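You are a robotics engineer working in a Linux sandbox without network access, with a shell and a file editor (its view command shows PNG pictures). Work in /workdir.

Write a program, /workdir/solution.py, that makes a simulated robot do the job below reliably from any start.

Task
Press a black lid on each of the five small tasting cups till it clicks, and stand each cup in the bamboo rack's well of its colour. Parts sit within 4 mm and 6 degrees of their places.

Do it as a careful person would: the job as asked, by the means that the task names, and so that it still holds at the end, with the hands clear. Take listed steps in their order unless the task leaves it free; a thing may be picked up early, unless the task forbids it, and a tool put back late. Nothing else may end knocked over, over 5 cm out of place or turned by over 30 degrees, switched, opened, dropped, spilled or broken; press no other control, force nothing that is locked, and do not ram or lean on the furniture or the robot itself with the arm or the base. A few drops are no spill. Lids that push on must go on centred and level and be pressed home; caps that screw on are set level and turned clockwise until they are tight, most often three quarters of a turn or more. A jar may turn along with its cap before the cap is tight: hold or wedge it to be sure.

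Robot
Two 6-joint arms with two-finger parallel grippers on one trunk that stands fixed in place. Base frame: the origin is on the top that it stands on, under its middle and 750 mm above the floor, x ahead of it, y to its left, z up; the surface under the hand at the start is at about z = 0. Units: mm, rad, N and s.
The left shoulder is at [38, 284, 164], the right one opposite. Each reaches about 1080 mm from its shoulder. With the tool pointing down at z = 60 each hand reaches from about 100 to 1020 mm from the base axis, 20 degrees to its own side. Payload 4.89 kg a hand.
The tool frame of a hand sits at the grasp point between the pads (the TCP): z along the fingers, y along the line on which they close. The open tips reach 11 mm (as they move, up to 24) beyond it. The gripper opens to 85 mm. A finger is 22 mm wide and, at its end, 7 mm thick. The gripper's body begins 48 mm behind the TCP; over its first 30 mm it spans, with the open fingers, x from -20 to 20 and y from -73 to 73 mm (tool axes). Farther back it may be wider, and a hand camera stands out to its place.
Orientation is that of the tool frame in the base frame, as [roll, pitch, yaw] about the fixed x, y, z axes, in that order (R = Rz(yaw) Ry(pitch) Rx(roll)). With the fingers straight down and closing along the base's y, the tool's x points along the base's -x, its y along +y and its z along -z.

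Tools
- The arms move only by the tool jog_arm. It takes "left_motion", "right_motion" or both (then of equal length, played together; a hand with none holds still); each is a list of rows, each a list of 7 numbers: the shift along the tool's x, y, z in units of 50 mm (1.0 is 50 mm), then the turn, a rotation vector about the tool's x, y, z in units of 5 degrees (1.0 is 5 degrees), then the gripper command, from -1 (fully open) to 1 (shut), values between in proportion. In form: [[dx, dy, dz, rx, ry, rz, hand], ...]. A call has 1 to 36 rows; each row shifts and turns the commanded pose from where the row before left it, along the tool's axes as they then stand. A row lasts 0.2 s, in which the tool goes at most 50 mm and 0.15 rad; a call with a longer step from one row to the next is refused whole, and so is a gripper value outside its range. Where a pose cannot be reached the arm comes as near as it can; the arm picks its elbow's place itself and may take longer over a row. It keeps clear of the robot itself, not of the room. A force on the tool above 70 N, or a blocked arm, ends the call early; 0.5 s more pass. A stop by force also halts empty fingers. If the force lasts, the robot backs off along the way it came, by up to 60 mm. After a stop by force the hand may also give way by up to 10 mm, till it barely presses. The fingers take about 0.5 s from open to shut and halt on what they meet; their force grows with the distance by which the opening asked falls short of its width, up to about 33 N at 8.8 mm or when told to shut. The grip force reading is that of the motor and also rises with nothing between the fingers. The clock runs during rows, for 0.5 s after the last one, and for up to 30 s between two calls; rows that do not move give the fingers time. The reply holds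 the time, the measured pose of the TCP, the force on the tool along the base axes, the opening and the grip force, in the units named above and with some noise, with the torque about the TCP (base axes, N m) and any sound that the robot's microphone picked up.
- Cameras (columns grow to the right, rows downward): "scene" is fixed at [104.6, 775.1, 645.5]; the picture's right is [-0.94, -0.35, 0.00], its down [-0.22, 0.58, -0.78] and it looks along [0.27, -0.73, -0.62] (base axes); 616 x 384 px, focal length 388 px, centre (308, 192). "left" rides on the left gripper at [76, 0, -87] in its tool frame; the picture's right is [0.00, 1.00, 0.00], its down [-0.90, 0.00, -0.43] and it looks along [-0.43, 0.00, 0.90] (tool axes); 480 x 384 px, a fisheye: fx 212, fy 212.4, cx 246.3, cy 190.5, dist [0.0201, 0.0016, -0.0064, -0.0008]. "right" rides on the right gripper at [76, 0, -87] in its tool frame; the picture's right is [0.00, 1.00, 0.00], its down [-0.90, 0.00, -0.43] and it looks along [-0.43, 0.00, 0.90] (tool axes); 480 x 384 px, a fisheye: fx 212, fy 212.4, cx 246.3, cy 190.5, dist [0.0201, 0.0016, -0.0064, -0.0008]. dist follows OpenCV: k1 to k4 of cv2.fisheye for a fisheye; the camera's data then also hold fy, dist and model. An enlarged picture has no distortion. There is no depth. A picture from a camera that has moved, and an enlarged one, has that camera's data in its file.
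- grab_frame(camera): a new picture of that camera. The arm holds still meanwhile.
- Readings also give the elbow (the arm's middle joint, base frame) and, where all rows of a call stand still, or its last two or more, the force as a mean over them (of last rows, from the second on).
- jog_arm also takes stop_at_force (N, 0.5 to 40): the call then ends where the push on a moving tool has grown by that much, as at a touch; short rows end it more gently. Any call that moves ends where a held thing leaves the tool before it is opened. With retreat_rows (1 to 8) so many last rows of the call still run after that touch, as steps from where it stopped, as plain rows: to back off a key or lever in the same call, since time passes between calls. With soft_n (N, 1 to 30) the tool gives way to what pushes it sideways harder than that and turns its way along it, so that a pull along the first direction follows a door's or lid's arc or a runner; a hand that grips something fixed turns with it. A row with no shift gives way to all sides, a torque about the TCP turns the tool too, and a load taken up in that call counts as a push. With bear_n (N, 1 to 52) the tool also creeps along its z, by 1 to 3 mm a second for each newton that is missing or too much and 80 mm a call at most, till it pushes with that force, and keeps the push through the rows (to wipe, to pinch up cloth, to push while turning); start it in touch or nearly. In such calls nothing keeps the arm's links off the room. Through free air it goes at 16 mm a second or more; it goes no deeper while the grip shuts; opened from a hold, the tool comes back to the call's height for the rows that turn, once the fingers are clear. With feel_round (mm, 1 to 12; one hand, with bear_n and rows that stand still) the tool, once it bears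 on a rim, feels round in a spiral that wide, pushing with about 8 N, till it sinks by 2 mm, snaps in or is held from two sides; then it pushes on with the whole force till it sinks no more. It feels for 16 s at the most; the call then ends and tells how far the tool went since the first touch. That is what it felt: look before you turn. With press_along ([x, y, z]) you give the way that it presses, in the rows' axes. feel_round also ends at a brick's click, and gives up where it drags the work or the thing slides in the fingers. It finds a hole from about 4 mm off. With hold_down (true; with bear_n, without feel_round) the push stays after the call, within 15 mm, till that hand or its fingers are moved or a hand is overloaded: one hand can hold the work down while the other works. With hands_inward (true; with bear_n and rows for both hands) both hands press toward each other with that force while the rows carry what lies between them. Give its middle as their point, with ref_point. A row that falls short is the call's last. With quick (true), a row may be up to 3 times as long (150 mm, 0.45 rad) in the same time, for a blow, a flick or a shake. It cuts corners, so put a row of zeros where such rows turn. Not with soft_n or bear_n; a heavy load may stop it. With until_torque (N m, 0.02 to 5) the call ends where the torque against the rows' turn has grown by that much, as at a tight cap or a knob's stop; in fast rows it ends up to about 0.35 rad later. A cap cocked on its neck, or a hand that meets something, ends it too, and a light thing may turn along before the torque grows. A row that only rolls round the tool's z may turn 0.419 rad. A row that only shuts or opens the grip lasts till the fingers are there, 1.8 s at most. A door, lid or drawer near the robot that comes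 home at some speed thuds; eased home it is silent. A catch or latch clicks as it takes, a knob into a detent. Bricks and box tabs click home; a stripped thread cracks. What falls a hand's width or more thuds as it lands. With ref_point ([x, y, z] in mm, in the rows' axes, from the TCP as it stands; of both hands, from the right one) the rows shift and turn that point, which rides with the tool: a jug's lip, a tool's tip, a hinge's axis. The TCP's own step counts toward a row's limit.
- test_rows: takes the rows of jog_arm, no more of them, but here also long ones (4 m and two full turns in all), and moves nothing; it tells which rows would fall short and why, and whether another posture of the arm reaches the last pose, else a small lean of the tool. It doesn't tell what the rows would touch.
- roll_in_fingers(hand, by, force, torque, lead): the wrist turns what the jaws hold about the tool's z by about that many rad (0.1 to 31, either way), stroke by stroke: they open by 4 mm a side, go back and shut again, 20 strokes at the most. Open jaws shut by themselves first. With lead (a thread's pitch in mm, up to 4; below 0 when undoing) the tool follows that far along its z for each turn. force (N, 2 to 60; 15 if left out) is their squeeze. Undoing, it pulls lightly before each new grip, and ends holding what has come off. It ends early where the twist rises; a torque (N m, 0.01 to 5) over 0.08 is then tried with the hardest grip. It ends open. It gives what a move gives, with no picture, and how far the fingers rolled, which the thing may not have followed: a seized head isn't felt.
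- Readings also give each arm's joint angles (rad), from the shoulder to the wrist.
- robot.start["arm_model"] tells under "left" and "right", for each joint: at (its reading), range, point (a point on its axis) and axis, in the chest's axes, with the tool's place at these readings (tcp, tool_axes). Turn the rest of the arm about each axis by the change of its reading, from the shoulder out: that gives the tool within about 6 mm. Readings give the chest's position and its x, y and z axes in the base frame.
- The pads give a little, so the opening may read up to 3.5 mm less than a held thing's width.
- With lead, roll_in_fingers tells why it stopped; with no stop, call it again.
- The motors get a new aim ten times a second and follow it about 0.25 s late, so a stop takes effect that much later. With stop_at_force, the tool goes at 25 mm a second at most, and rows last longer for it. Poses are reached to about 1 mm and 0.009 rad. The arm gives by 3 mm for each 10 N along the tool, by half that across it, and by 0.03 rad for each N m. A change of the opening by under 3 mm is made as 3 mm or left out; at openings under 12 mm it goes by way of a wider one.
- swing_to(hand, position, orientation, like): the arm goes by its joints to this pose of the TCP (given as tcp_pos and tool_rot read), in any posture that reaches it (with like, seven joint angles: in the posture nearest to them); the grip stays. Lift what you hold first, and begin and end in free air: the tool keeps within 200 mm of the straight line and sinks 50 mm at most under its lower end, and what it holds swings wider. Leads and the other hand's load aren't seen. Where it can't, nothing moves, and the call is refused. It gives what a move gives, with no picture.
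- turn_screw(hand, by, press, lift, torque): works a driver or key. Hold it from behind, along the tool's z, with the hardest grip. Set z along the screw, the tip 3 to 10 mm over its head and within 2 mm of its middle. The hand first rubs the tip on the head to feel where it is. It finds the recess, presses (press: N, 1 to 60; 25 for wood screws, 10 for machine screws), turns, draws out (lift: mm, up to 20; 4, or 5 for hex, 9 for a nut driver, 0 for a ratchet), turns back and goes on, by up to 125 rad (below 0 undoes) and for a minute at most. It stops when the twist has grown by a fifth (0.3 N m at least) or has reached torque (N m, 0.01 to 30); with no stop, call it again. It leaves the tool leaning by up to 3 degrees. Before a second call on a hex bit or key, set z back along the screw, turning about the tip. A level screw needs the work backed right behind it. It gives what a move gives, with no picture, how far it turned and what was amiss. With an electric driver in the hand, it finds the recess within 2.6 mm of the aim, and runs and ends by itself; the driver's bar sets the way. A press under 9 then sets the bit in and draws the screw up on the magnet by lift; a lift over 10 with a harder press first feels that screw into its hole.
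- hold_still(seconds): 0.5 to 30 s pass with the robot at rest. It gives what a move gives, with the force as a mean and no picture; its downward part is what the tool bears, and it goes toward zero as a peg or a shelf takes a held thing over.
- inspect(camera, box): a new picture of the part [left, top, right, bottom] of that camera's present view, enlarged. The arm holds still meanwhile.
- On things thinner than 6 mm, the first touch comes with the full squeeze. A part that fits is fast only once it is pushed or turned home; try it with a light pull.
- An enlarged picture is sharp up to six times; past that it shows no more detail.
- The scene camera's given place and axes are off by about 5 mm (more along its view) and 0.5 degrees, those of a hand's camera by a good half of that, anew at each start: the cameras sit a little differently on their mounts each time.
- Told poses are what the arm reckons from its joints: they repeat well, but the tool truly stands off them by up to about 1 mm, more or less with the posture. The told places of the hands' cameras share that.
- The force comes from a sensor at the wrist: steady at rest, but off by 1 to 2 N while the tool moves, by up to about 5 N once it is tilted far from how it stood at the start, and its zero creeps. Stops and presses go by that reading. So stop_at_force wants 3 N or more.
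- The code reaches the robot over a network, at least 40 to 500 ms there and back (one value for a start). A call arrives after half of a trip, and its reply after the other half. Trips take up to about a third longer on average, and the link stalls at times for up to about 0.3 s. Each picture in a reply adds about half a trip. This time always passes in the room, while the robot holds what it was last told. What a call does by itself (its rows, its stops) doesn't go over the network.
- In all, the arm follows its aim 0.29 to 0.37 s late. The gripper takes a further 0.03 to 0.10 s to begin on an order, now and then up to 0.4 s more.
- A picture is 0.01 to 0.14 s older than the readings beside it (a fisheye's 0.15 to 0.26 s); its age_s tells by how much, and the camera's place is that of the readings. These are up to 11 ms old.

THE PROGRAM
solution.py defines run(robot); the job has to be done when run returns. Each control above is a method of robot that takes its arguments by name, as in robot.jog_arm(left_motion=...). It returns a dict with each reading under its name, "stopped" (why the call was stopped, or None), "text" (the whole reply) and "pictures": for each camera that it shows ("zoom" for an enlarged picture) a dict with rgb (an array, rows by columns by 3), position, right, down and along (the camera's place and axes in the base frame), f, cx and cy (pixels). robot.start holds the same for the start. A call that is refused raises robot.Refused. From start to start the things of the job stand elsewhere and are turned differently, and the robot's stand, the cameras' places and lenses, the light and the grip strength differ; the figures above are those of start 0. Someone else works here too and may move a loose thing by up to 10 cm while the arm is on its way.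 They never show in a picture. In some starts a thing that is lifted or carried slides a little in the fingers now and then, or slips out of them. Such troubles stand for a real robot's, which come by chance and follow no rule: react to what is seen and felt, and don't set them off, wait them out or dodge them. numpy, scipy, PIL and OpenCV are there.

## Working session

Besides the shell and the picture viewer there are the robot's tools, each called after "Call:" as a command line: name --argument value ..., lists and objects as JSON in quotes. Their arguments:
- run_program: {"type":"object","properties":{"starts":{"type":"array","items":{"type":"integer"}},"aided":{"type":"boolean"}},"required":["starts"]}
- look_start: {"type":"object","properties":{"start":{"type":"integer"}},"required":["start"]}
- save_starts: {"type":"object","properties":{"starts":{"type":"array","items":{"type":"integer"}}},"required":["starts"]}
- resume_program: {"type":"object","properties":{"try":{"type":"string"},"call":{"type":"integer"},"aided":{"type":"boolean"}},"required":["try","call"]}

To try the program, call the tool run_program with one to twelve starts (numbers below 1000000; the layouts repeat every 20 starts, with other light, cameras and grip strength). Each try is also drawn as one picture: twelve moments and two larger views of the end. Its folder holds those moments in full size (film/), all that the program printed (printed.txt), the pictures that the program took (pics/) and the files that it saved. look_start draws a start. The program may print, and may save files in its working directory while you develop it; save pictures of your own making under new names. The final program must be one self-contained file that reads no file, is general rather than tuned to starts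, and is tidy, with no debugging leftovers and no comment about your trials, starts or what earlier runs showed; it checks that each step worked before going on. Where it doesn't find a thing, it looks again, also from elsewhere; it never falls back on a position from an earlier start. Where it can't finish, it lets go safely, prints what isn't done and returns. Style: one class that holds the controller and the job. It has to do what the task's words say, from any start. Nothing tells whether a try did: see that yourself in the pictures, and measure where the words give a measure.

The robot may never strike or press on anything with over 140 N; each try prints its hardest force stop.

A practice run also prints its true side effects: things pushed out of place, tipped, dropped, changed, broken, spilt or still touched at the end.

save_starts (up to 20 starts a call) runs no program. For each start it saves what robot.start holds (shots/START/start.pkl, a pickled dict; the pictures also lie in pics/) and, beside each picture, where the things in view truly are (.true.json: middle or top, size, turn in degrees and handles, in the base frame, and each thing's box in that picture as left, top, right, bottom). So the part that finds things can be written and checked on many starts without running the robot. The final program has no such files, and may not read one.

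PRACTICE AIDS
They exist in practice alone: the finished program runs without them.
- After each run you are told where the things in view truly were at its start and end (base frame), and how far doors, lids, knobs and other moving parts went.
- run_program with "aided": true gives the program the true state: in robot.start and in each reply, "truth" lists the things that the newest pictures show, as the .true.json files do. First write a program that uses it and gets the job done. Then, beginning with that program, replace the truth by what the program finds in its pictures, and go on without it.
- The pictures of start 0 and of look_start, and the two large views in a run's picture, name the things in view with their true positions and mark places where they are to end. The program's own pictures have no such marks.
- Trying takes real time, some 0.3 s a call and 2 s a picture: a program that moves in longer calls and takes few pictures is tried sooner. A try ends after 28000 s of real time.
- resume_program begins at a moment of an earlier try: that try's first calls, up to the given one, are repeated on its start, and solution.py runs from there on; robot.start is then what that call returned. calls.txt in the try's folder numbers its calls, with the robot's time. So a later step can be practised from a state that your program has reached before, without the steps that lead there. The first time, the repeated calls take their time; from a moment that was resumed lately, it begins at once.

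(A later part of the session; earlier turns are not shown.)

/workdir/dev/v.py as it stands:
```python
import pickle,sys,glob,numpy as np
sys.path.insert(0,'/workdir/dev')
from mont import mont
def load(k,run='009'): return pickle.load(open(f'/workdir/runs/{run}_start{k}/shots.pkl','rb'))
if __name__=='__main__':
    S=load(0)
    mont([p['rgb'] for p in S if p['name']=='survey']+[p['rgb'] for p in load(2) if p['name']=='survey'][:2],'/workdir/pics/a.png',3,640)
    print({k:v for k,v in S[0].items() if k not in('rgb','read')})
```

Call:
run_program --starts '[110,111,112,113,114,115,116,117,118,119]'

```text
start 110: the program ran to its end; ended at 826 s after 540 calls; force stops 0; side effects: none; picture: runs/031_start110/film.png
truly, at the start (base frame, mm): green tasting cup middle [310.0, -80.0, 44.0], turned -32.0 degrees; yellow tasting cup middle [229.0, 41.0, 44.0], turned -116.0 degrees; red tasting cup middle [316.0, 86.0, 44.0], turned -19.0 degrees; blue tasting cup middle [277.0, -265.0, 44.0], turned 36.0 degrees; purple tasting cup middle [232.0, 135.0, 44.0], turned -149.0 degrees; small sip lid middle [408.0, 244.0, 20.0], turned -90.0 degrees; small sip lid middle [508.0, 318.0, 20.0], turned 158.0 degrees; small sip lid middle [260.0, -175.0, 20.0], turned -67.0 degrees; small sip lid middle [512.0, -302.0, 20.0], turned 131.0 degrees; small sip lid middle [226.0, 278.0, 20.0], turned -26.0 degrees; sip flap middle [828.0, 346.0, 162.0], turned to 0.0 degrees (shut 0.0, open 184.0); cup lid middle [831.0, 374.0, 153.0], turned -6.0 degrees; cup lid middle [839.0, 232.0, 153.0], turned 20.0 degrees; sip flap middle [849.0, 206.0, 162.0], turned to 0.0 degrees (shut 0.0, open 184.0); paper cup middle [831.0, 374.0, 75.0], turned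 -6.0 degrees; tasting flight leaflet middle [660.0, -40.0, 133.0], turned -90.0 degrees
truly, at the end (base frame, mm): green tasting cup middle [467.0, 127.0, 50.0], turned -47.0 degrees; yellow tasting cup middle [467.0, 51.0, 50.0], turned 169.0 degrees; red tasting cup middle [467.0, -26.0, 50.0], turned -19.0 degrees; blue tasting cup middle [467.0, -103.0, 50.0], turned 81.0 degrees; purple tasting cup middle [467.0, -178.0, 50.0], turned -103.0 degrees; small sip lid middle [467.0, 51.0, 84.0], turned 180.0 degrees; small sip lid middle [467.0, -178.0, 84.0], turned 144.0 degrees; small sip lid middle [467.0, -103.0, 84.0], turned 54.0 degrees; small sip lid middle [467.0, 127.0, 84.0], turned 146.0 degrees; small sip lid middle [467.0, -26.0, 84.0], turned 74.0 degrees; sip flap middle [828.0, 346.0, 162.0], turned to 0.0 degrees (shut 0.0, open 184.0); cup lid middle [831.0, 374.0, 153.0], turned -6.0 degrees; water jug middle [565.0, -660.0, 95.0], turned -90.0 degrees; sip flap middle [847.0, -363.0, 162.0], turned to 0.0 degrees (shut 0.0, open 184.0); cup lid middle [841.0, -336.0, 153.0], turned 13.0 degrees; paper cup middle [290.0, -570.0, 75.0], turned -105.0 degrees
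truly, parts that move: sip flap turns from 0 (shut) to 184 (open) degrees: 0 at the start, 0 to 0 on the way, 0 at the end; sip flap turns from 0 (shut) to 184 (open) degrees: 0 at the start, 0 to 0 on the way, 0 at the end; sip flap turns from 0 (shut) to 184 (open) degrees: 0 at the start, 0 to 0 on the way, 0 at the end; sip flap turns from 0 (shut) to 184 (open) degrees: 0 at the start, 0 to 0 on the way, 0 at the end; sip flap turns from 0 (shut) to 184 (open) degrees: 0 at the start, 0 to 0 on the way, 0 at the end; sip flap turns from 0 (shut) to 184 (open) degrees: 0 at the start, 0 to 0 on the way, 0 at the end
Looking again: the arm was stopped on its way
All five cups are lidded and in their wells.

start 111: the program ran to its end; ended at 799 s after 446 calls; force stops 0; side effects: none; picture: runs/031_start111/film.png
truly, at the start (base frame, mm): green tasting cup middle [319.0, 54.0, 44.0], turned 135.0 degrees; yellow tasting cup middle [273.0, -202.0, 44.0], turned 114.0 degrees; red tasting cup middle [259.0, -94.0, 44.0], turned 171.0 degrees; blue tasting cup middle [180.0, 26.0, 22.0], turned 83.0 degrees; purple tasting cup middle [244.0, 140.0, 44.0], turned 160.0 degrees; small sip lid middle [408.0, 244.0, 20.0], turned -90.0 degrees; small sip lid middle [529.0, 267.0, 20.0], turned -171.0 degrees; small sip lid middle [356.0, -299.0, 20.0], turned -110.0 degrees; small sip lid middle [488.0, -296.0, 20.0], turned 60.0 degrees; small sip lid middle [246.0, 221.0, 20.0], turned -168.0 degrees; tasting flight leaflet middle [668.0, -84.0, 133.0], turned -89.0 degrees; cup lid middle [810.0, 214.0, 153.0], turned 30.0 degrees; sip flap middle [824.0, 190.0, 162.0], turned to 0.0 degrees (shut 0.0, open 184.0); bamboo tasting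 rack middle [458.0, -26.0, 25.0], turned -90.0 degrees; cream work board middle [388.0, -26.0, 6.0], turned -90.0 degrees; paper cup middle [810.0, 214.0, 75.0], turned 30.0 degrees
truly, at the end (base frame, mm): green tasting cup middle [467.0, 127.0, 50.0], turned 149.0 degrees; yellow tasting cup middle [467.0, 50.0, 50.0], turned 145.0 degrees; red tasting cup middle [467.0, -26.0, 50.0], turned 126.0 degrees; blue tasting cup middle [467.0, -102.0, 50.0], turned 106.0 degrees; purple tasting cup middle [467.0, -178.0, 50.0], turned 145.0 degrees; small sip lid middle [467.0, 127.0, 84.0], turned -61.0 degrees; small sip lid middle [467.0, -26.0, 84.0], turned 159.0 degrees; small sip lid middle [467.0, 50.0, 84.0], turned -79.0 degrees; small sip lid middle [467.0, -102.0, 84.0], turned 105.0 degrees; small sip lid middle [467.0, -178.0, 84.0], turned 131.0 degrees; sip flap middle [819.0, 393.0, 162.0], turned to 0.0 degrees (shut 0.0, open 184.0); cup lid middle [829.0, 419.0, 153.0], turned -19.0 degrees; water jug middle [565.0, -660.0, 95.0], turned -90.0 degrees; sip flap middle [853.0, -386.0, 162.0], turned to 0.0 degrees (shut 0.0, open 184.0); cup lid middle [852.0, -358.0, 153.0], turned 2.0 degrees; cup lid middle [810.0, 214.0, 153.0], turned 30.0 degrees
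truly, parts that move: sip flap turns from 0 (shut) to 184 (open) degrees: 0 at the start, 0 to 0 on the way, 0 at the end; sip flap turns from 0 (shut) to 184 (open) degrees: 0 at the start, 0 to 0 on the way, 0 at the end; sip flap turns from 0 (shut) to 184 (open) degrees: 0 at the start, 0 to 0 on the way, 0 at the end; sip flap turns from 0 (shut) to 184 (open) degrees: 0 at the start, 0 to 0 on the way, 0 at the end; sip flap turns from 0 (shut) to 184 (open) degrees: 0 at the start, 0 to 0 on the way, 0 at the end
All five cups are lidded and in their wells.

start 112: the program ran to its end; ended at 946 s after 505 calls; force stops 0; side effects: none; picture: runs/031_start112/film.png
truly, at the start (base frame, mm): green tasting cup middle [235.0, -104.0, 44.0], turned -169.0 degrees; yellow tasting cup middle [287.0, -191.0, 44.0], turned 57.0 degrees; red tasting cup middle [279.0, 350.0, 44.0], turned 120.0 degrees; blue tasting cup middle [228.0, 33.0, 44.0], turned 56.0 degrees; purple tasting cup middle [279.0, 161.0, 44.0], turned 42.0 degrees; small sip lid middle [407.0, 285.0, 20.0], turned 17.0 degrees; small sip lid middle [508.0, 238.0, 20.0], turned 52.0 degrees; small sip lid middle [333.0, -338.0, 20.0], turned 149.0 degrees; small sip lid middle [501.0, -310.0, 20.0], turned 60.0 degrees; small sip lid middle [314.0, 81.0, 20.0], turned -179.0 degrees; tasting flight leaflet middle [674.0, -58.0, 133.0], turned -92.0 degrees; bamboo tasting rack middle [458.0, -26.0, 25.0], turned -90.0 degrees; cup lid middle [803.0, 226.0, 153.0], turned 6.0 degrees; sip flap middle [806.0, 199.0, 162.0], turned to 0.0 degrees (shut 0.0, open 184.0); sip flap middle [849.0, 340.0, 162.0], turned to 0.0 degrees (shut 0.0, open 184.0); cup lid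 middle [846.0, 367.0, 153.0], turned 7.0 degrees
truly, at the end (base frame, mm): green tasting cup middle [467.0, 126.0, 50.0], turned -108.0 degrees; yellow tasting cup middle [467.0, 50.0, 50.0], turned 73.0 degrees; red tasting cup middle [467.0, -26.0, 50.0], turned 90.0 degrees; blue tasting cup middle [468.0, -102.0, 50.0], turned -4.0 degrees; purple tasting cup middle [467.0, -178.0, 50.0], turned 43.0 degrees; small sip lid middle [467.0, -26.0, 84.0], turned -14.0 degrees; small sip lid middle [468.0, -102.0, 84.0], turned -8.0 degrees; small sip lid middle [467.0, 50.0, 84.0], turned 164.0 degrees; small sip lid middle [467.0, 126.0, 84.0], turned 118.0 degrees; small sip lid middle [467.0, -178.0, 84.0], turned -148.0 degrees; water jug middle [565.0, -660.0, 95.0], turned -90.0 degrees; cup lid middle [846.0, 367.0, 153.0], turned 7.0 degrees; sip flap middle [849.0, 340.0, 162.0], turned to 0.0 degrees (shut 0.0, open 184.0); sip flap middle [856.0, -373.0, 162.0], turned to 0.0 degrees (shut 0.0, open 184.0); cup lid middle [803.0, 226.0, 153.0], turned 6.0 degrees; cup lid middle [854.0, -345.0, 153.0], turned 3.0 degrees
truly, parts that move: sip flap turns from 0 (shut) to 184 (open) degrees: 0 at the start, 0 to 0 on the way, 0 at the end; sip flap turns from 0 (shut) to 184 (open) degrees: 0 at the start, 0 to 0 on the way, 0 at the end; sip flap turns from 0 (shut) to 184 (open) degrees: 0 at the start, 0 to 0 on the way, 0 at the end; sip flap turns from 0 (shut) to 184 (open) degrees: 0 at the start, 0 to 0 on the way, 0 at the end; sip flap turns from 0 (shut) to 184 (open) degrees: 0 at the start, 0 to 0 on the way, 0 at the end
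All five cups are lidded and in their wells.

start 113: the program ran to its end; ended at 1024 s after 582 calls; force stops 0; side effects: none; picture: runs/031_start113/film.png
truly, at the start (base frame, mm): green tasting cup middle [294.0, 136.0, 44.0], turned -149.0 degrees; yellow tasting cup middle [233.0, -212.0, 44.0], turned 18.0 degrees; red tasting cup middle [289.0, 229.0, 44.0], turned -156.0 degrees; blue tasting cup middle [344.0, -95.0, 44.0], turned 27.0 degrees; purple tasting cup middle [235.0, -46.0, 44.0], turned 74.0 degrees; small sip lid middle [381.0, 301.0, 20.0], turned -13.0 degrees; small sip lid middle [504.0, 247.0, 20.0], turned 97.0 degrees; small sip lid middle [309.0, -339.0, 20.0], turned -105.0 degrees; small sip lid middle [441.0, -286.0, 20.0], turned -76.0 degrees; small sip lid middle [274.0, 337.0, 20.0], turned -109.0 degrees; cup lid middle [820.0, 366.0, 153.0], turned 21.0 degrees; tasting flight leaflet middle [668.0, 19.0, 133.0], turned -89.0 degrees; sip flap middle [830.0, 340.0, 162.0], turned to 0.0 degrees (shut 0.0, open 184.0); bamboo tasting rack middle [458.0, -26.0, 25.0], turned -90.0 degrees; sip flap middle [834.0, -167.0, 162.0], turned to 0.0 degrees (shut 0.0, open 184.0); cup lid middle [834.0, -139.0, 153.0], turned 0.0 degrees
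truly, at the end (base frame, mm): green tasting cup middle [467.0, 126.0, 50.0], turned -134.0 degrees; yellow tasting cup middle [467.0, 51.0, 50.0], turned -29.0 degrees; red tasting cup middle [467.0, -26.0, 50.0], turned -156.0 degrees; blue tasting cup middle [466.0, -102.0, 50.0], turned 87.0 degrees; purple tasting cup middle [468.0, -178.0, 50.0], turned 30.0 degrees; small sip lid middle [466.0, -102.0, 84.0], turned 72.0 degrees; small sip lid middle [467.0, 126.0, 84.0], turned 82.0 degrees; small sip lid middle [468.0, -178.0, 84.0], turned -130.0 degrees; small sip lid middle [467.0, 51.0, 84.0], turned -137.0 degrees; small sip lid middle [467.0, -27.0, 84.0], turned -48.0 degrees; cup lid middle [820.0, 366.0, 153.0], turned 21.0 degrees; sip flap middle [819.0, -326.0, 162.0], turned to 0.0 degrees (shut 0.0, open 184.0); sip flap middle [830.0, 340.0, 162.0], turned to 0.0 degrees (shut 0.0, open 184.0); cup lid middle [819.0, -298.0, 153.0], turned 0.0 degrees; water jug middle [565.0, -660.0, 95.0], turned -90.0 degrees; paper cup middle [290.0, -570.0, 75.0], turned -105.0 degrees
truly, parts that move: sip flap turns from 0 (shut) to 184 (open) degrees: 0 at the start, 0 to 0 on the way, 0 at the end; sip flap turns from 0 (shut) to 184 (open) degrees: 0 at the start, 0 to 0 on the way, 0 at the end; sip flap turns from 0 (shut) to 184 (open) degrees: 0 at the start, 0 to 0 on the way, 0 at the end; sip flap turns from 0 (shut) to 184 (open) degrees: 0 at the start, 0 to 0 on the way, 0 at the end; sip flap turns from 0 (shut) to 184 (open) degrees: 0 at the start, 0 to 0 on the way, 0 at the end; sip flap turns from 0 (shut) to 184 (open) degrees: 0 at the start, 0 to 0 on the way, 0 at the end
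Looking again: the arm was stopped over the place
All five cups are lidded and in their wells.

start 114: the program ran to its end; ended at 740 s after 541 calls; force stops 0; side effects: none; picture: runs/031_start114/film.png
truly, at the start (base frame, mm): green tasting cup middle [325.0, -51.0, 44.0], turned 147.0 degrees; yellow tasting cup middle [256.0, -203.0, 44.0], turned 67.0 degrees; red tasting cup middle [285.0, 164.0, 44.0], turned -86.0 degrees; blue tasting cup middle [299.0, 97.0, 44.0], turned 86.0 degrees; purple tasting cup middle [182.0, 54.0, 22.0], turned -96.0 degrees; small sip lid middle [408.0, 244.0, 20.0], turned -90.0 degrees; small sip lid middle [527.0, 316.0, 20.0], turned -24.0 degrees; small sip lid middle [225.0, -45.0, 20.0], turned -104.0 degrees; small sip lid middle [515.0, -322.0, 20.0], turned 156.0 degrees; small sip lid middle [274.0, 261.0, 20.0], turned -33.0 degrees; sip flap middle [797.0, 365.0, 162.0], turned to 0.0 degrees (shut 0.0, open 184.0); cup lid middle [843.0, 201.0, 153.0], turned 10.0 degrees; sip flap middle [848.0, 174.0, 162.0], turned to 0.0 degrees (shut 0.0, open 184.0); cup lid middle [812.0, 389.0, 153.0], turned -32.0 degrees; tasting flight leaflet middle [670.0, -15.0, 133.0], turned -89.0 degrees; paper cup middle [843.0, 201.0, 75.0], turned 10.0 degrees
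truly, at the end (base frame, mm): green tasting cup middle [468.0, 127.0, 50.0], turned 102.0 degrees; yellow tasting cup middle [467.0, 50.0, 50.0], turned 142.0 degrees; red tasting cup middle [468.0, -26.0, 50.0], turned 3.0 degrees; blue tasting cup middle [467.0, -102.0, 50.0], turned 25.0 degrees; purple tasting cup middle [467.0, -178.0, 50.0], turned -135.0 degrees; small sip lid middle [467.0, -102.0, 84.0], turned 179.0 degrees; small sip lid middle [467.0, -178.0, 84.0], turned -42.0 degrees; small sip lid middle [468.0, 127.0, 84.0], turned -149.0 degrees; small sip lid middle [467.0, 50.0, 84.0], turned -129.0 degrees; small sip lid middle [468.0, -26.0, 84.0], turned -34.0 degrees; sip flap middle [778.0, -343.0, 162.0], turned to 0.0 degrees (shut 0.0, open 184.0); cup lid middle [793.0, -320.0, 153.0], turned -34.0 degrees; cup lid middle [812.0, 389.0, 153.0], turned -32.0 degrees; water jug middle [565.0, -660.0, 95.0], turned -90.0 degrees; paper cup middle [290.0, -570.0, 75.0], turned -105.0 degrees; paper cup middle [793.0, -320.0, 75.0], turned -34.0 degrees
truly, parts that move: sip flap turns from 0 (shut) to 184 (open) degrees: 0 at the start, 0 to 0 on the way, 0 at the end; sip flap turns from 0 (shut) to 184 (open) degrees: 0 at the start, 0 to 0 on the way, 0 at the end; sip flap turns from 0 (shut) to 184 (open) degrees: 0 at the start, 0 to 0 on the way, 0 at the end; sip flap turns from 0 (shut) to 184 (open) degrees: 0 at the start, 0 to 0 on the way, 0 at the end; sip flap turns from 0 (shut) to 184 (open) degrees: 0 at the start, 0 to 0 on the way, 0 at the end
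Looking again: a thing is not where it was
All five cups are lidded and in their wells.

start 115: the program ran to its end; ended at 815 s after 476 calls; force stops 0; side effects: none; picture: runs/031_start115/film.png
truly, at the start (base frame, mm): green tasting cup middle [256.0, -238.0, 44.0], turned 146.0 degrees; yellow tasting cup middle [231.0, 7.0, 44.0], turned 61.0 degrees; red tasting cup middle [312.0, 344.0, 44.0], turned -61.0 degrees; blue tasting cup middle [311.0, 160.0, 44.0], turned -11.0 degrees; purple tasting cup middle [264.0, -146.0, 44.0], turned -37.0 degrees; small sip lid middle [422.0, 289.0, 20.0], turned 112.0 degrees; small sip lid middle [516.0, 304.0, 20.0], turned -123.0 degrees; small sip lid middle [328.0, -331.0, 20.0], turned -120.0 degrees; small sip lid middle [491.0, -296.0, 20.0], turned -133.0 degrees; small sip lid middle [302.0, 238.0, 20.0], turned 83.0 degrees; tasting flight leaflet middle [663.0, -26.0, 133.0], turned -89.0 degrees; bamboo tasting rack middle [458.0, -26.0, 25.0], turned -90.0 degrees; cup lid middle [820.0, -335.0, 153.0], turned -8.0 degrees; sip flap middle [839.0, 191.0, 162.0], turned to 0.0 degrees (shut 0.0, open 184.0); cup lid middle [833.0, 219.0, 153.0], turned 10.0 degrees; cream work board middle [388.0, -26.0, 6.0], turned -90.0 degrees
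truly, at the end (base frame, mm): green tasting cup middle [468.0, 126.0, 50.0], turned 161.0 degrees; yellow tasting cup middle [468.0, 50.0, 50.0], turned 105.0 degrees; red tasting cup middle [467.0, -25.0, 50.0], turned -90.0 degrees; blue tasting cup middle [467.0, -103.0, 50.0], turned 34.0 degrees; purple tasting cup middle [467.0, -178.0, 50.0], turned 8.0 degrees; small sip lid middle [467.0, -25.0, 84.0], turned 98.0 degrees; small sip lid middle [468.0, 50.0, 84.0], turned -63.0 degrees; small sip lid middle [468.0, 126.0, 84.0], turned -121.0 degrees; small sip lid middle [467.0, -178.0, 84.0], turned -74.0 degrees; small sip lid middle [467.0, -103.0, 84.0], turned 172.0 degrees; sip flap middle [816.0, -363.0, 162.0], turned to 0.0 degrees (shut 0.0, open 184.0); cup lid middle [826.0, 390.0, 153.0], turned 15.0 degrees; cup lid middle [820.0, -335.0, 153.0], turned -8.0 degrees; water jug middle [565.0, -660.0, 95.0], turned -90.0 degrees; paper cup middle [290.0, -570.0, 75.0], turned -105.0 degrees; cup lid middle [833.0, 219.0, 153.0], turned 10.0 degrees
truly, parts that move: sip flap turns from 0 (shut) to 184 (open) degrees: 0 at the start, 0 to 0 on the way, 0 at the end; sip flap turns from 0 (shut) to 184 (open) degrees: 0 at the start, 0 to 0 on the way, 0 at the end; sip flap turns from 0 (shut) to 184 (open) degrees: 0 at the start, 0 to 0 on the way, 0 at the end
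All five cups are lidded and in their wells.

start 116: the program ran to its end; ended at 1021 s after 524 calls; force stops 0; side effects: none; picture: runs/031_start116/film.png
truly, at the start (base frame, mm): green tasting cup middle [332.0, -5.0, 44.0], turned 7.0 degrees; yellow tasting cup middle [264.0, -238.0, 44.0], turned 118.0 degrees; red tasting cup middle [302.0, 107.0, 44.0], turned 58.0 degrees; blue tasting cup middle [349.0, -154.0, 44.0], turned -117.0 degrees; purple tasting cup middle [231.0, 143.0, 44.0], turned -24.0 degrees; small sip lid middle [391.0, 324.0, 20.0], turned -65.0 degrees; small sip lid middle [522.0, 248.0, 20.0], turned 17.0 degrees; small sip lid middle [342.0, -362.0, 20.0], turned -64.0 degrees; small sip lid middle [455.0, -294.0, 20.0], turned 145.0 degrees; small sip lid middle [263.0, 269.0, 20.0], turned 48.0 degrees; sip flap middle [798.0, 238.0, 162.0], turned to 0.0 degrees (shut 0.0, open 184.0); cup lid middle [804.0, 265.0, 153.0], turned -11.0 degrees; sip flap middle [818.0, 382.0, 162.0], turned to 0.0 degrees (shut 0.0, open 184.0); cup lid middle [829.0, 407.0, 153.0], turned -25.0 degrees; tasting flight leaflet middle [667.0, -61.0, 133.0], turned -91.0 degrees; paper cup middle [804.0, 265.0, 75.0], turned -11.0 degrees
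truly, at the end (base frame, mm): green tasting cup middle [467.0, 126.0, 50.0], turned -8.0 degrees; yellow tasting cup middle [467.0, 50.0, 50.0], turned -167.0 degrees; red tasting cup middle [467.0, -26.0, 50.0], turned 119.0 degrees; blue tasting cup middle [467.0, -101.0, 50.0], turned -162.0 degrees; purple tasting cup middle [467.0, -178.0, 50.0], turned -68.0 degrees; small sip lid middle [467.0, -26.0, 84.0], turned -4.0 degrees; small sip lid middle [467.0, 126.0, 84.0], turned 16.0 degrees; small sip lid middle [467.0, 50.0, 84.0], turned 85.0 degrees; small sip lid middle [467.0, -101.0, 84.0], turned 115.0 degrees; small sip lid middle [467.0, -178.0, 84.0], turned 49.0 degrees; sip flap middle [818.0, 382.0, 162.0], turned to 0.0 degrees (shut 0.0, open 184.0); cup lid middle [829.0, 407.0, 153.0], turned -25.0 degrees; cup lid middle [804.0, 265.0, 153.0], turned -11.0 degrees; sip flap middle [798.0, 238.0, 162.0], turned to 0.0 degrees (shut 0.0, open 184.0); water jug middle [565.0, -660.0, 95.0], turned -90.0 degrees; sip flap middle [842.0, -306.0, 162.0], turned to 0.0 degrees (shut 0.0, open 184.0)
truly, parts that move: sip flap turns from 0 (shut) to 184 (open) degrees: 0 at the start, 0 to 0 on the way, 0 at the end; sip flap turns from 0 (shut) to 184 (open) degrees: 0 at the start, 0 to 0 on the way, 0 at the end; sip flap turns from 0 (shut) to 184 (open) degrees: 0 at the start, 0 to 0 on the way, 0 at the end; sip flap turns from 0 (shut) to 184 (open) degrees: 0 at the start, 0 to 0 on the way, 0 at the end; sip flap turns from 0 (shut) to 184 (open) degrees: 0 at the start, 0 to 0 on the way, 0 at the end; sip flap turns from 0 (shut) to 184 (open) degrees: 0 at the start, 0 to 0 on the way, 0 at the end; sip flap turns from 0 (shut) to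 184 (open) degrees: 0 at the start, 0 to 0 on the way, 0 at the end
Looking again: a thing is not where it was
All five cups are lidded and in their wells.

start 117: the program ran to its end; ended at 768 s after 502 calls; force stops 0; side effects: none; picture: runs/031_start117/film.png
truly, at the start (base frame, mm): green tasting cup middle [229.0, -25.0, 44.0], turned -69.0 degrees; yellow tasting cup middle [286.0, -132.0, 44.0], turned 32.0 degrees; red tasting cup middle [234.0, 277.0, 44.0], turned 78.0 degrees; blue tasting cup middle [230.0, 154.0, 44.0], turned 93.0 degrees; purple tasting cup middle [323.0, 114.0, 44.0], turned 26.0 degrees; small sip lid middle [408.0, 294.0, 20.0], turned -90.0 degrees; small sip lid middle [525.0, 370.0, 20.0], turned -157.0 degrees; small sip lid middle [374.0, -298.0, 20.0], turned -90.0 degrees; small sip lid middle [487.0, -325.0, 20.0], turned 85.0 degrees; small sip lid middle [247.0, 371.0, 20.0], turned -10.0 degrees; tasting flight leaflet middle [671.0, -14.0, 133.0], turned -89.0 degrees; bamboo tasting rack middle [458.0, 24.0, 25.0], turned -90.0 degrees; cup lid middle [801.0, 271.0, 153.0], turned 8.0 degrees; sip flap middle [844.0, -134.0, 162.0], turned to 0.0 degrees (shut 0.0, open 184.0); sip flap middle [810.0, 386.0, 162.0], turned to 0.0 degrees (shut 0.0, open 184.0); cup lid middle [801.0, 412.0, 153.0], turned 17.0 degrees
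truly, at the end (base frame, mm): green tasting cup middle [467.0, 177.0, 50.0], turned -130.0 degrees; yellow tasting cup middle [467.0, 100.0, 50.0], turned 31.0 degrees; red tasting cup middle [468.0, 24.0, 50.0], turned 33.0 degrees; blue tasting cup middle [468.0, -52.0, 50.0], turned 20.0 degrees; purple tasting cup middle [466.0, -128.0, 50.0], turned 40.0 degrees; small sip lid middle [468.0, 24.0, 84.0], turned -180.0 degrees; small sip lid middle [468.0, -52.0, 84.0], turned 128.0 degrees; small sip lid middle [467.0, 100.0, 84.0], turned -91.0 degrees; small sip lid middle [467.0, 177.0, 84.0], turned 39.0 degrees; small sip lid middle [466.0, -128.0, 84.0], turned -11.0 degrees; cup lid middle [801.0, 412.0, 153.0], turned 17.0 degrees; sip flap middle [810.0, 386.0, 162.0], turned to 0.0 degrees (shut 0.0, open 184.0); water jug middle [565.0, -610.0, 95.0], turned -90.0 degrees; cup lid middle [801.0, 271.0, 153.0], turned 8.0 degrees; sip flap middle [805.0, 243.0, 162.0], turned to 0.0 degrees (shut 0.0, open 184.0); paper cup middle [290.0, -520.0, 75.0], turned -105.0 degrees
truly, parts that move: sip flap turns from 0 (shut) to 184 (open) degrees: 0 at the start, 0 to 0 on the way, 0 at the end; sip flap turns from 0 (shut) to 184 (open) degrees: 0 at the start, 0 to 0 on the way, 0 at the end; sip flap turns from 0 (shut) to 184 (open) degrees: 0 at the start, 0 to 0 on the way, 0 at the end; sip flap turns from 0 (shut) to 184 (open) degrees: 0 at the start, 0 to 0 on the way, 0 at the end; sip flap turns from 0 (shut) to 184 (open) degrees: 0 at the start, 0 to 0 on the way, 0 at the end; sip flap turns from 0 (shut) to 184 (open) degrees: 0 at the start, 0 to 0 on the way, 0 at the end; sip flap turns from 0 (shut) to 184 (open) degrees: 0 at the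 start, 0 to 0 on the way, 0 at the end; sip flap turns from 0 (shut) to 184 (open) degrees: 0 at the start, 0 to 0 on the way, 0 at the end
All five cups are lidded and in their wells.

start 118: the program ran to its end; ended at 665 s after 466 calls; force stops 0; side effects: none; picture: runs/031_start118/film.png
truly, at the start (base frame, mm): green tasting cup middle [312.0, 33.0, 44.0], turned -114.0 degrees; yellow tasting cup middle [250.0, -208.0, 44.0], turned -164.0 degrees; red tasting cup middle [225.0, 75.0, 44.0], turned -21.0 degrees; blue tasting cup middle [232.0, -86.0, 44.0], turned 169.0 degrees; purple tasting cup middle [315.0, 151.0, 44.0], turned -139.0 degrees; small sip lid middle [408.0, 244.0, 20.0], turned -90.0 degrees; small sip lid middle [515.0, 294.0, 20.0], turned -134.0 degrees; small sip lid middle [355.0, -313.0, 20.0], turned 50.0 degrees; small sip lid middle [470.0, -353.0, 20.0], turned 34.0 degrees; small sip lid middle [313.0, 350.0, 20.0], turned -163.0 degrees; sip flap middle [833.0, 334.0, 162.0], turned to 0.0 degrees (shut 0.0, open 184.0); tasting flight leaflet middle [673.0, -44.0, 133.0], turned -89.0 degrees; cup lid middle [830.0, 361.0, 153.0], turned 5.0 degrees; bamboo tasting rack middle [458.0, -26.0, 25.0], turned -90.0 degrees; paper cup middle [830.0, 361.0, 75.0], turned 5.0 degrees; cup lid middle [844.0, 167.0, 153.0], turned -8.0 degrees
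truly, at the end (base frame, mm): green tasting cup middle [467.0, 126.0, 50.0], turned -99.0 degrees; yellow tasting cup middle [467.0, 51.0, 50.0], turned 122.0 degrees; red tasting cup middle [467.0, -26.0, 50.0], turned 27.0 degrees; blue tasting cup middle [467.0, -102.0, 50.0], turned 136.0 degrees; purple tasting cup middle [468.0, -177.0, 50.0], turned -154.0 degrees; small sip lid middle [468.0, -177.0, 84.0], turned -120.0 degrees; small sip lid middle [467.0, -26.0, 84.0], turned -74.0 degrees; small sip lid middle [467.0, -102.0, 84.0], turned 21.0 degrees; small sip lid middle [467.0, 51.0, 84.0], turned -25.0 degrees; small sip lid middle [467.0, 126.0, 84.0], turned -132.0 degrees; cup lid middle [830.0, 361.0, 153.0], turned 5.0 degrees; water jug middle [565.0, -660.0, 95.0], turned -90.0 degrees; sip flap middle [849.0, -336.0, 162.0], turned to 0.0 degrees (shut 0.0, open 184.0); cup lid middle [850.0, -308.0, 153.0], turned -3.0 degrees; paper cup middle [290.0, -570.0, 75.0], turned -105.0 degrees; sip flap middle [388.0, -588.0, 18.0], turned to 0.0 degrees (shut 0.0, open 184.0)
truly, parts that move: sip flap turns from 0 (shut) to 184 (open) degrees: 0 at the start, 0 to 0 on the way, 0 at the end; sip flap turns from 0 (shut) to 184 (open) degrees: 0 at the start, 0 to 0 on the way, 0 at the end; sip flap turns from 0 (shut) to 184 (open) degrees: 0 at the start, 0 to 0 on the way, 0 at the end; sip flap turns from 0 (shut) to 184 (open) degrees: 0 at the start, 0 to 0 on the way, 0 at the end; sip flap turns from 0 (shut) to 184 (open) degrees: 0 at the start, 0 to 0 on the way, 0 at the end; sip flap turns from 0 (shut) to 184 (open) degrees: 0 at the start, 0 to 0 on the way, 0 at the end; sip flap turns from 0 (shut) to 184 (open) degrees: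 0 at the start, 0 to 0 on the way, 0 at the end
All five cups are lidded and in their wells.

start 119: the program ran to its end; ended at 787 s after 530 calls; force stops 0; side effects: none; picture: runs/031_start119/film.png
truly, at the start (base frame, mm): green tasting cup middle [283.0, -70.0, 44.0], turned -98.0 degrees; yellow tasting cup middle [133.0, -18.0, 22.0], turned -31.0 degrees; red tasting cup middle [179.0, 237.0, 44.0], turned 91.0 degrees; blue tasting cup middle [206.0, -227.0, 44.0], turned 175.0 degrees; purple tasting cup middle [187.0, 119.0, 44.0], turned -7.0 degrees; small sip lid middle [368.0, 263.0, 20.0], turned -5.0 degrees; small sip lid middle [461.0, 258.0, 20.0], turned -176.0 degrees; small sip lid middle [310.0, -268.0, 20.0], turned -171.0 degrees; small sip lid middle [433.0, -337.0, 20.0], turned 0.0 degrees; small sip lid middle [195.0, 323.0, 20.0], turned 37.0 degrees; sip flap middle [758.0, 384.0, 162.0], turned to 0.0 degrees (shut 0.0, open 184.0); cup lid middle [776.0, 406.0, 153.0], turned -38.0 degrees; cup lid middle [782.0, 243.0, 153.0], turned 1.0 degrees; sip flap middle [783.0, 215.0, 162.0], turned to 0.0 degrees (shut 0.0, open 184.0); tasting flight leaflet middle [612.0, 6.0, 133.0], turned -90.0 degrees; sip flap middle [799.0, -155.0, 162.0], turned to 0.0 degrees (shut 0.0, open 184.0)
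truly, at the end (base frame, mm): green tasting cup middle [417.0, 126.0, 50.0], turned -99.0 degrees; yellow tasting cup middle [417.0, 50.0, 50.0], turned 0.0 degrees; red tasting cup middle [417.0, -25.0, 50.0], turned 121.0 degrees; blue tasting cup middle [416.0, -102.0, 50.0], turned 173.0 degrees; purple tasting cup middle [417.0, -178.0, 50.0], turned -52.0 degrees; small sip lid middle [417.0, -25.0, 84.0], turned -36.0 degrees; small sip lid middle [417.0, 50.0, 84.0], turned -145.0 degrees; small sip lid middle [417.0, -178.0, 84.0], turned 115.0 degrees; small sip lid middle [417.0, 126.0, 84.0], turned 15.0 degrees; small sip lid middle [416.0, -102.0, 84.0], turned 111.0 degrees; sip flap middle [758.0, 384.0, 162.0], turned to 0.0 degrees (shut 0.0, open 184.0); cup lid middle [776.0, 406.0, 153.0], turned -38.0 degrees; sip flap middle [773.0, -307.0, 162.0], turned to 0.0 degrees (shut 0.0, open 184.0); cup lid middle [774.0, -279.0, 153.0], turned -2.0 degrees; cup lid middle [782.0, 243.0, 153.0], turned 1.0 degrees; sip flap middle [783.0, 215.0, 162.0], turned to 0.0 degrees (shut 0.0, open 184.0)
truly, parts that move: sip flap turns from 0 (shut) to 184 (open) degrees: 0 at the start, 0 to 0 on the way, 0 at the end; sip flap turns from 0 (shut) to 184 (open) degrees: 0 at the start, 0 to 0 on the way, 0 at the end; sip flap turns from 0 (shut) to 184 (open) degrees: 0 at the start, 0 to 0 on the way, 0 at the end; sip flap turns from 0 (shut) to 184 (open) degrees: 0 at the start, 0 to 0 on the way, 0 at the end; sip flap turns from 0 (shut) to 184 (open) degrees: 0 at the start, 0 to 0 on the way, 0 at the end; sip flap turns from 0 (shut) to 184 (open) degrees: 0 at the start, 0 to 0 on the way, 0 at the end; sip flap turns from 0 (shut) to 184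 (open) degrees: 0 at the start, 0 to 0 on the way, 0 at the end
All five cups are lidded and in their wells.
```

```bash
cd /workdir; cmp solution.py dev/sol_v031.py && echo same; wc -l solution.py; ls runs | grep 031; cat dev/sq.py; for s in 110 113 114 116; do echo == $s; cat runs/031_start$s/printed.txt | head -30; done
```

```text
same
1446 solution.py
031_start110
031_start111
031_start112
031_start113
031_start114
031_start115
031_start116
031_start117
031_start118
031_start119
import sys,glob,cv2,numpy as np
from v import mont
run,ns,cols,size=sys.argv[1],eval(sys.argv[2]),int(sys.argv[3]),int(sys.argv[4])
fs=sorted(glob.glob(f'/workdir/runs/{run}/pics/*_zoom.png')); ims=[]
for n in ns:
    im=(255*(cv2.imread(fs[n-1])[...,::-1]/255.)**0.7).astype(np.uint8); cv2.putText(im,str(n),(5,60),0,2,(255,255,0),4); ims.append(im)
mont(ims,'/workdir/pics/a.png',cols,size)
== 110
Looking again: the arm was stopped on its way
All five cups are lidded and in their wells.
== 113
Looking again: the arm was stopped over the place
All five cups are lidded and in their wells.
== 114
Looking again: a thing is not where it was
All five cups are lidded and in their wells.
== 116
Looking again: a thing is not where it was
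All five cups are lidded and in their wells.
```

```bash
cd /workdir; cat dev/rp.py | head -80; ls runs/031_start110; head -30 runs/031_start110/calls.txt
```

```text
from off import *
import glob,json
class Run:
    def __init__(s,run):
        s.fs=sorted(glob.glob(f'/workdir/runs/{run}/pics/*_zoom.png')); s.F=F=blank(); F.whites={}; F.cups={}; F.lids=[]; F.clicked=set(); F.chance=np.random.default_rng(0)
        V=s.survey(1); F.board=F.find_board(V)[0]; F.balance(V); F.rack,q=F.find_rack(V); s.first=(F.rack.round(1),round(q,2)); CV=[]; s.cal=[]
        for h,n in (('right',13),('left',17)):
            C=[s.view(n+k,h,y) for k,y in enumerate((0,0,85,-85))]; CV+=C
            F.rack,F.mounts[h],q=F.fit_mount(C); s.cal.append((F.rack.round(2),round(q,2)))
        for v in CV: F.mount(v,F.mounts[v.hand])
        F.labels=F.read_labels(CV)
    def view(s,n,hand,yaw=0,op=85):
        p=json.load(open(s.fs[n-1][:-3]+'json')); p['rgb']=np.ascontiguousarray(cv2.imread(s.fs[n-1])[...,::-1]); t=facing(yaw)
        v=s.F.make_view(hand,p,(np.array(p['position'])-t.apply([76,0,-87]),t),op); v.rgb=p['rgb']; return v
    def survey(s,n): return [s.view(n+k,'left' if k<6 else 'right') for k in range(12)]
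    def surveys(s):
        P=[json.load(open(f[:-3]+'json')) for f in s.fs]
        ok=[abs(p['position'][2]-407)<4 for p in P]; out=[]; n=0
        while n<len(P)-11:
            if all(ok[n:n+12]): out.append(n+1); n+=12
            else: n+=1
        return out
if __name__=='__main__':
    for run in sys.argv[1:]:
        R=Run(run); F=R.F; print(run,R.first,R.cal); rack=F.rack.copy()
        for n in R.surveys()[1:]:
            V=R.survey(n); F.balance(V); a=F.find_rack(V); b=F.fit_rack(V,rack,4.0)
            print('  ',n,'find',(a[0]-rack).round(2),round(a[1],2),'kept',(b[0]-rack).round(2),round(b[1],2))
calls.txt
film
film.png
pics
printed.txt
solution.py
1 1.6 s jog_arm
2 3.5 s jog_arm
3 4.9 s jog_arm
4 7.3 s jog_arm
5 9.3 s jog_arm
6 9.5 s inspect
7 9.7 s inspect
8 12.2 s jog_arm
9 12.3 s inspect
10 12.6 s inspect
11 15.0 s jog_arm
12 15.2 s inspect
13 15.4 s inspect
14 17.2 s jog_arm
15 20.3 s jog_arm
16 22.4 s jog_arm
17 22.5 s inspect
18 22.8 s inspect
19 25.3 s jog_arm
20 25.4 s inspect
21 25.7 s inspect
22 28.1 s jog_arm
23 28.3 s inspect
24 28.5 s inspect
25 31.5 s jog_arm
26 31.7 s inspect
27 33.8 s jog_arm
28 33.9 s inspect
29 37.6 s jog_arm
30 37.7 s inspect
```

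```bash
cd /workdir/dev; for s in 110 113 114 116; do echo == $s; python3 - <<E
import glob,json
fs=sorted(glob.glob('/workdir/runs/031_start$s/pics/*_zoom.png'))
P=[json.load(open(f[:-3]+'json')) for f in fs]
ok=[abs(p['position'][2]-407)<4 for p in P]; out=[]; n=0
while n<len(P)-11:
    if all(ok[n:n+12]): out.append(n+1); n+=12
    else: n+=1
print(len(fs),out)
T=[l.split() for l in open('/workdir/runs/031_start$s/calls.txt')]
I=[t for t in T if len(t)>3 and t[3]=='inspect']
a=out[1]
for k in range(max(0,a-12),a+1): print(k+1,I[k][0],I[k][1],[round(x) for x in P[k]['position']])
E
done
```

```text
== 110
194 [1, 83, 173]
72 188 305.5 [329, 243, 226]
73 190 307.9 [330, 243, 144]
74 196 316.9 [292, 215, 224]
75 197 317.2 [292, 215, 224]
76 199 319.7 [233, 232, 188]
77 201 322.2 [234, 232, 179]
78 206 327.7 [233, 233, 239]
79 209 331.4 [232, 232, 196]
80 214 338.0 [232, 232, 248]
81 217 340.6 [171, 291, 240]
82 219 343.1 [170, 292, 159]
83 232 365.1 [343, 340, 406]
84 233 365.4 [343, 340, 406]
== 113
204 [1, 85, 183]
74 196 364.2 [324, -216, 225]
75 197 364.7 [324, -216, 225]
76 199 367.7 [265, -198, 189]
77 204 375.9 [266, -200, 180]
78 209 382.5 [264, -200, 242]
79 212 387.3 [265, -199, 197]
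80 217 395.1 [264, -199, 250]
81 221 402.6 [305, 302, 225]
82 223 405.5 [305, 303, 144]
83 229 415.8 [280, 134, 225]
84 230 416.3 [280, 134, 225]
85 238 432.3 [343, 340, 406]
86 239 432.9 [343, 340, 406]
== 114
197 [1, 106, 176]
95 265 395.1 [438, -322, 145]
96 272 405.0 [240, -202, 225]
97 273 405.1 [240, -202, 225]
98 275 407.3 [180, -202, 192]
99 279 412.1 [180, -202, 180]
100 284 416.8 [179, -204, 241]
101 288 421.5 [179, -202, 197]
102 294 428.7 [178, -202, 248]
103 298 434.7 [451, 316, 225]
104 300 436.9 [452, 317, 144]
105 301 437.0 [452, 317, 144]
106 306 445.4 [345, 341, 406]
107 307 445.6 [345, 341, 406]
== 116
195 [1, 60, 174]
49 108 247.4 [154, 142, 225]
50 110 250.4 [154, 140, 192]
51 114 258.2 [154, 141, 191]
52 117 262.4 [272, 202, 261]
53 119 268.3 [270, 202, 176]
54 121 271.5 [270, 202, 167]
55 125 278.9 [255, 295, 286]
56 127 282.5 [255, 105, 286]
57 130 286.9 [197, 268, 233]
58 132 290.3 [196, 268, 152]
59 133 291.1 [196, 268, 152]
60 138 302.7 [343, 339, 406]
61 139 303.4 [343, 339, 406]
```

```bash
cd /workdir; grep -n "stopped on its way\|stopped over the place\|not where it was" -B14 -A4 solution.py | head -150
```

```text
866-    def route(self, hand, target, aim):
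867-        """Poses that lead up, across and down to a pose, turning the way that the wrist allows."""
868-        position, turn = self.pose(hand)
869-        safe = self.safe_height()
870-        start, end = (np.array([*at[:2], max(at[2], safe)]) for at in (position, target))
871-        yaws, tilts = np.transpose([yaw_and_tilt(turn), yaw_and_tilt(aim)])
872-        halfway = facing(yaws.mean(), tilts.mean() * (np.ptp(yaws) < 50.0))
873-        poses = [(start, turn)] * int(start[2] > position[2] + 1.0)
874-        poses += [((start + end) / 2, halfway), (end, aim)]
875-        return poses + [(np.array(target, float), aim)] * int(end[2] > target[2] + 1.0)
876-
877-    def travel(self, hand, target, aim):
878-        """Goes to a pose at a height that clears everything."""
879-        if self.move(hand, self.route(hand, target, aim)):
880:            raise Setback("the arm was stopped on its way")
881-        self.settle(hand, target, aim)
882-
883-    def settle(self, hand, target, aim, tolerance=2.5):
884-        """Takes out what is left between the tool's pose and the one asked for."""
--
1083-    def look(self, hand, thing, cover=None):
1084-        """The thing as a close picture shows it now; cover is a held thing that may hide part of it."""
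1085-        level, doubt = thing.resting and abs(thing.axis[2]) > 0.9, (8.0, 8.0, 0.4 if thing.resting else 2.0)
1086-        for reach in (6.0, 14.0):
1087-            view = self.zoom(hand, self.middle(thing), 50.0 + reach)
1088-            if cover:
1089-                self.hide(view, self.surface(cover))
1090-            if reach > 6.0:
1091-                self.hide_others(view, thing)
1092-            seen = self.fit_thing([view], thing, reach, doubt, 0.4 if level else 3.0)
1093-            if not level:
1094-                seen = self.fit_thing([view], seen, 2.0, doubt, 3.0)
1095-            if seen.quality > GOOD_FIT and self.has_shade([view], seen):
1096-                return seen
1097:        raise Setback("a thing is not where it was")
1098-
1099-    def holds(self, hand):
1100-        """Whether there is something between the fingers."""
1101-        return self.reading[hand + "_finger_force"] > 0.5 and self.reading[hand + "_opening"] > 30.0
--
1176-            raise Setback("the fingers did not close on the thing")
1177-        self.forget(thing)
1178-        self.take_hold(hand, seen)
1179-        if self.shift(hand, 24.0 * UP, 8.0):
1180-            raise Setback("a thing slipped as it was lifted")
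1181-        return hand
1182-
1183-    def lower(self, hand, foot, entry, tolerance, lean=0.0, **guard):
1184-        """Sets the held thing down with its foot at a place; entry is the height from which it may touch."""
1185-        yaw, over = yaw_and_tilt(self.pose(hand)[1])[0], np.array([*foot[:2], entry + 5.0])
1186-        for _ in range(3):
1187-            plan = self.posed(over, yaw, lean)
1188-            level = np.array([*plan.position[:2], max(self.pose(hand)[0][2], plan.position[2])])
1189-            if self.move(hand, [(level, plan.turn), (plan.position, plan.turn)], 25.0, **guard):
1190:                raise Setback("the arm was stopped over the place")
1191-            self.look_in_hand(hand)
1192-            plan = self.posed(over, yaw, lean)
1193-            self.settle(hand, plan.position, plan.turn, 0.6)
1194-            clicks, rigid = len(self.clicked), self.is_rigid(hand)
--
1246-        if self.held.colour is None and abs(self.slant(self.held.axis)) > 160.0:
1247-            hand = self.turn_over(hand)
1248-            self.look_in_hand(hand)
1249-        spots = self.free_spots(self.pose(hand)[0])
1250-        options = [changed(option, cost=option.cost + rank)
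1251-                   for rank, spot in enumerate(spots) for option in self.ways_to_put_down(spot)]
1252-        plan = self.choose(hand, options, self.width(self.held) + 11.0, None)
1253-        if not plan:
1254-            raise Setback("there is no room to put a thing down")
1255-        self.carry(hand, plan)
1256-        thing = self.lower(hand, plan.foot, plan.foot[2] + 4.0, 6.0, plan.lean, stop_at_force=2.0 * TOUCH)
1257-        self.let_go(hand)
1258-        thing = self.examine(self.guess_black(thing.foot - 16.0 * thing.axis) if thing.colour is None else [thing])
1259-        if not thing or self.is_known(thing):
1260:            raise Setback("a thing is not where it was put")
1261-        self.keep(thing)
1262-
1263-    def put_lid_on(self, hand, cup):
1264-        """Sets the held lid on a cup and presses it home."""
--
1302-        self.keep(self.look(hand, changed(cup, foot=np.array([*top[:2], cup.foot[2]]))))
1303-
1304-    def put_in_well(self, hand):
1305-        """Stands the held cup in the well of its colour."""
1306-        cup = self.held
1307-        plan = self.choose(hand, self.ways_to_stand(self.well(cup.colour)), LID_WIDTH + 12.0, None)
1308-        if not plan:
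1309-            raise Setback("there is no room at a well")
1310-        held = self.carry(hand, plan)
1311-        view = self.zoom(hand, self.laid(self.rack, np.array([-15.0, WELL_YS[cup.colour], RACK_TOP])), 115.0)
1312-        for thing in [held, *self.things()]:
1313-            self.hide(view, self.surface(thing))
1314-        rack, quality = self.fit_flat([view], self.rack_contour(), self.rack, 5.0)
1315-        if quality < GOOD_FIT:
1316:            raise Setback("the rack is not where it was")
1317-        spot = np.array([WELL_X, WELL_YS[cup.colour], 0.0])
1318-        self.rack[:2] += (self.laid(rack, spot) - self.laid(self.rack, spot))[:2]
1319-        self.lower(hand, self.well(cup.colour), RACK_TOP, 3.0)
1320-        self.let_go(hand)
```

```bash
cd /workdir/dev; python3 sq.py 031_start110 "range(77,95)" 6 300; cp ../pics/a.png ../pics/e110.png; python3 sq.py 031_start113 "range(79,97)" 6 300; cp ../pics/a.png ../pics/e113.png; sed -n 212,234p ../runs/031_start110/calls.txt; echo; sed -n 219,240p ../runs/031_start113/calls.txt
```

```text
212 335.6 s jog_arm
213 337.9 s jog_arm
214 338.0 s inspect
215 338.4 s test_rows
216 340.4 s jog_arm
217 340.6 s inspect
218 342.9 s jog_arm
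219 343.1 s inspect
220 344.6 s jog_arm
221 346.8 s jog_arm
222 348.5 s jog_arm
223 350.5 s jog_arm
224 350.7 s test_rows
225 353.2 s jog_arm
226 354.8 s jog_arm
227 356.2 s jog_arm
228 357.8 s jog_arm
229 359.8 s jog_arm
230 363.0 s jog_arm
231 365.0 s jog_arm
232 365.1 s inspect
233 365.4 s inspect
234 367.8 s jog_arm

219 399.2 s test_rows
220 402.2 s jog_arm
221 402.6 s inspect
222 405.2 s jog_arm
223 405.5 s inspect
224 408.1 s jog_arm
225 410.0 s jog_arm
226 412.3 s jog_arm
227 412.7 s test_rows
228 415.5 s jog_arm
229 415.8 s inspect
230 416.3 s inspect
231 418.4 s jog_arm
232 420.3 s jog_arm
233 422.1 s jog_arm
234 424.0 s jog_arm
235 426.2 s jog_arm
236 429.6 s jog_arm
237 431.9 s jog_arm
238 432.3 s inspect
239 432.9 s inspect
240 435.7 s jog_arm
```

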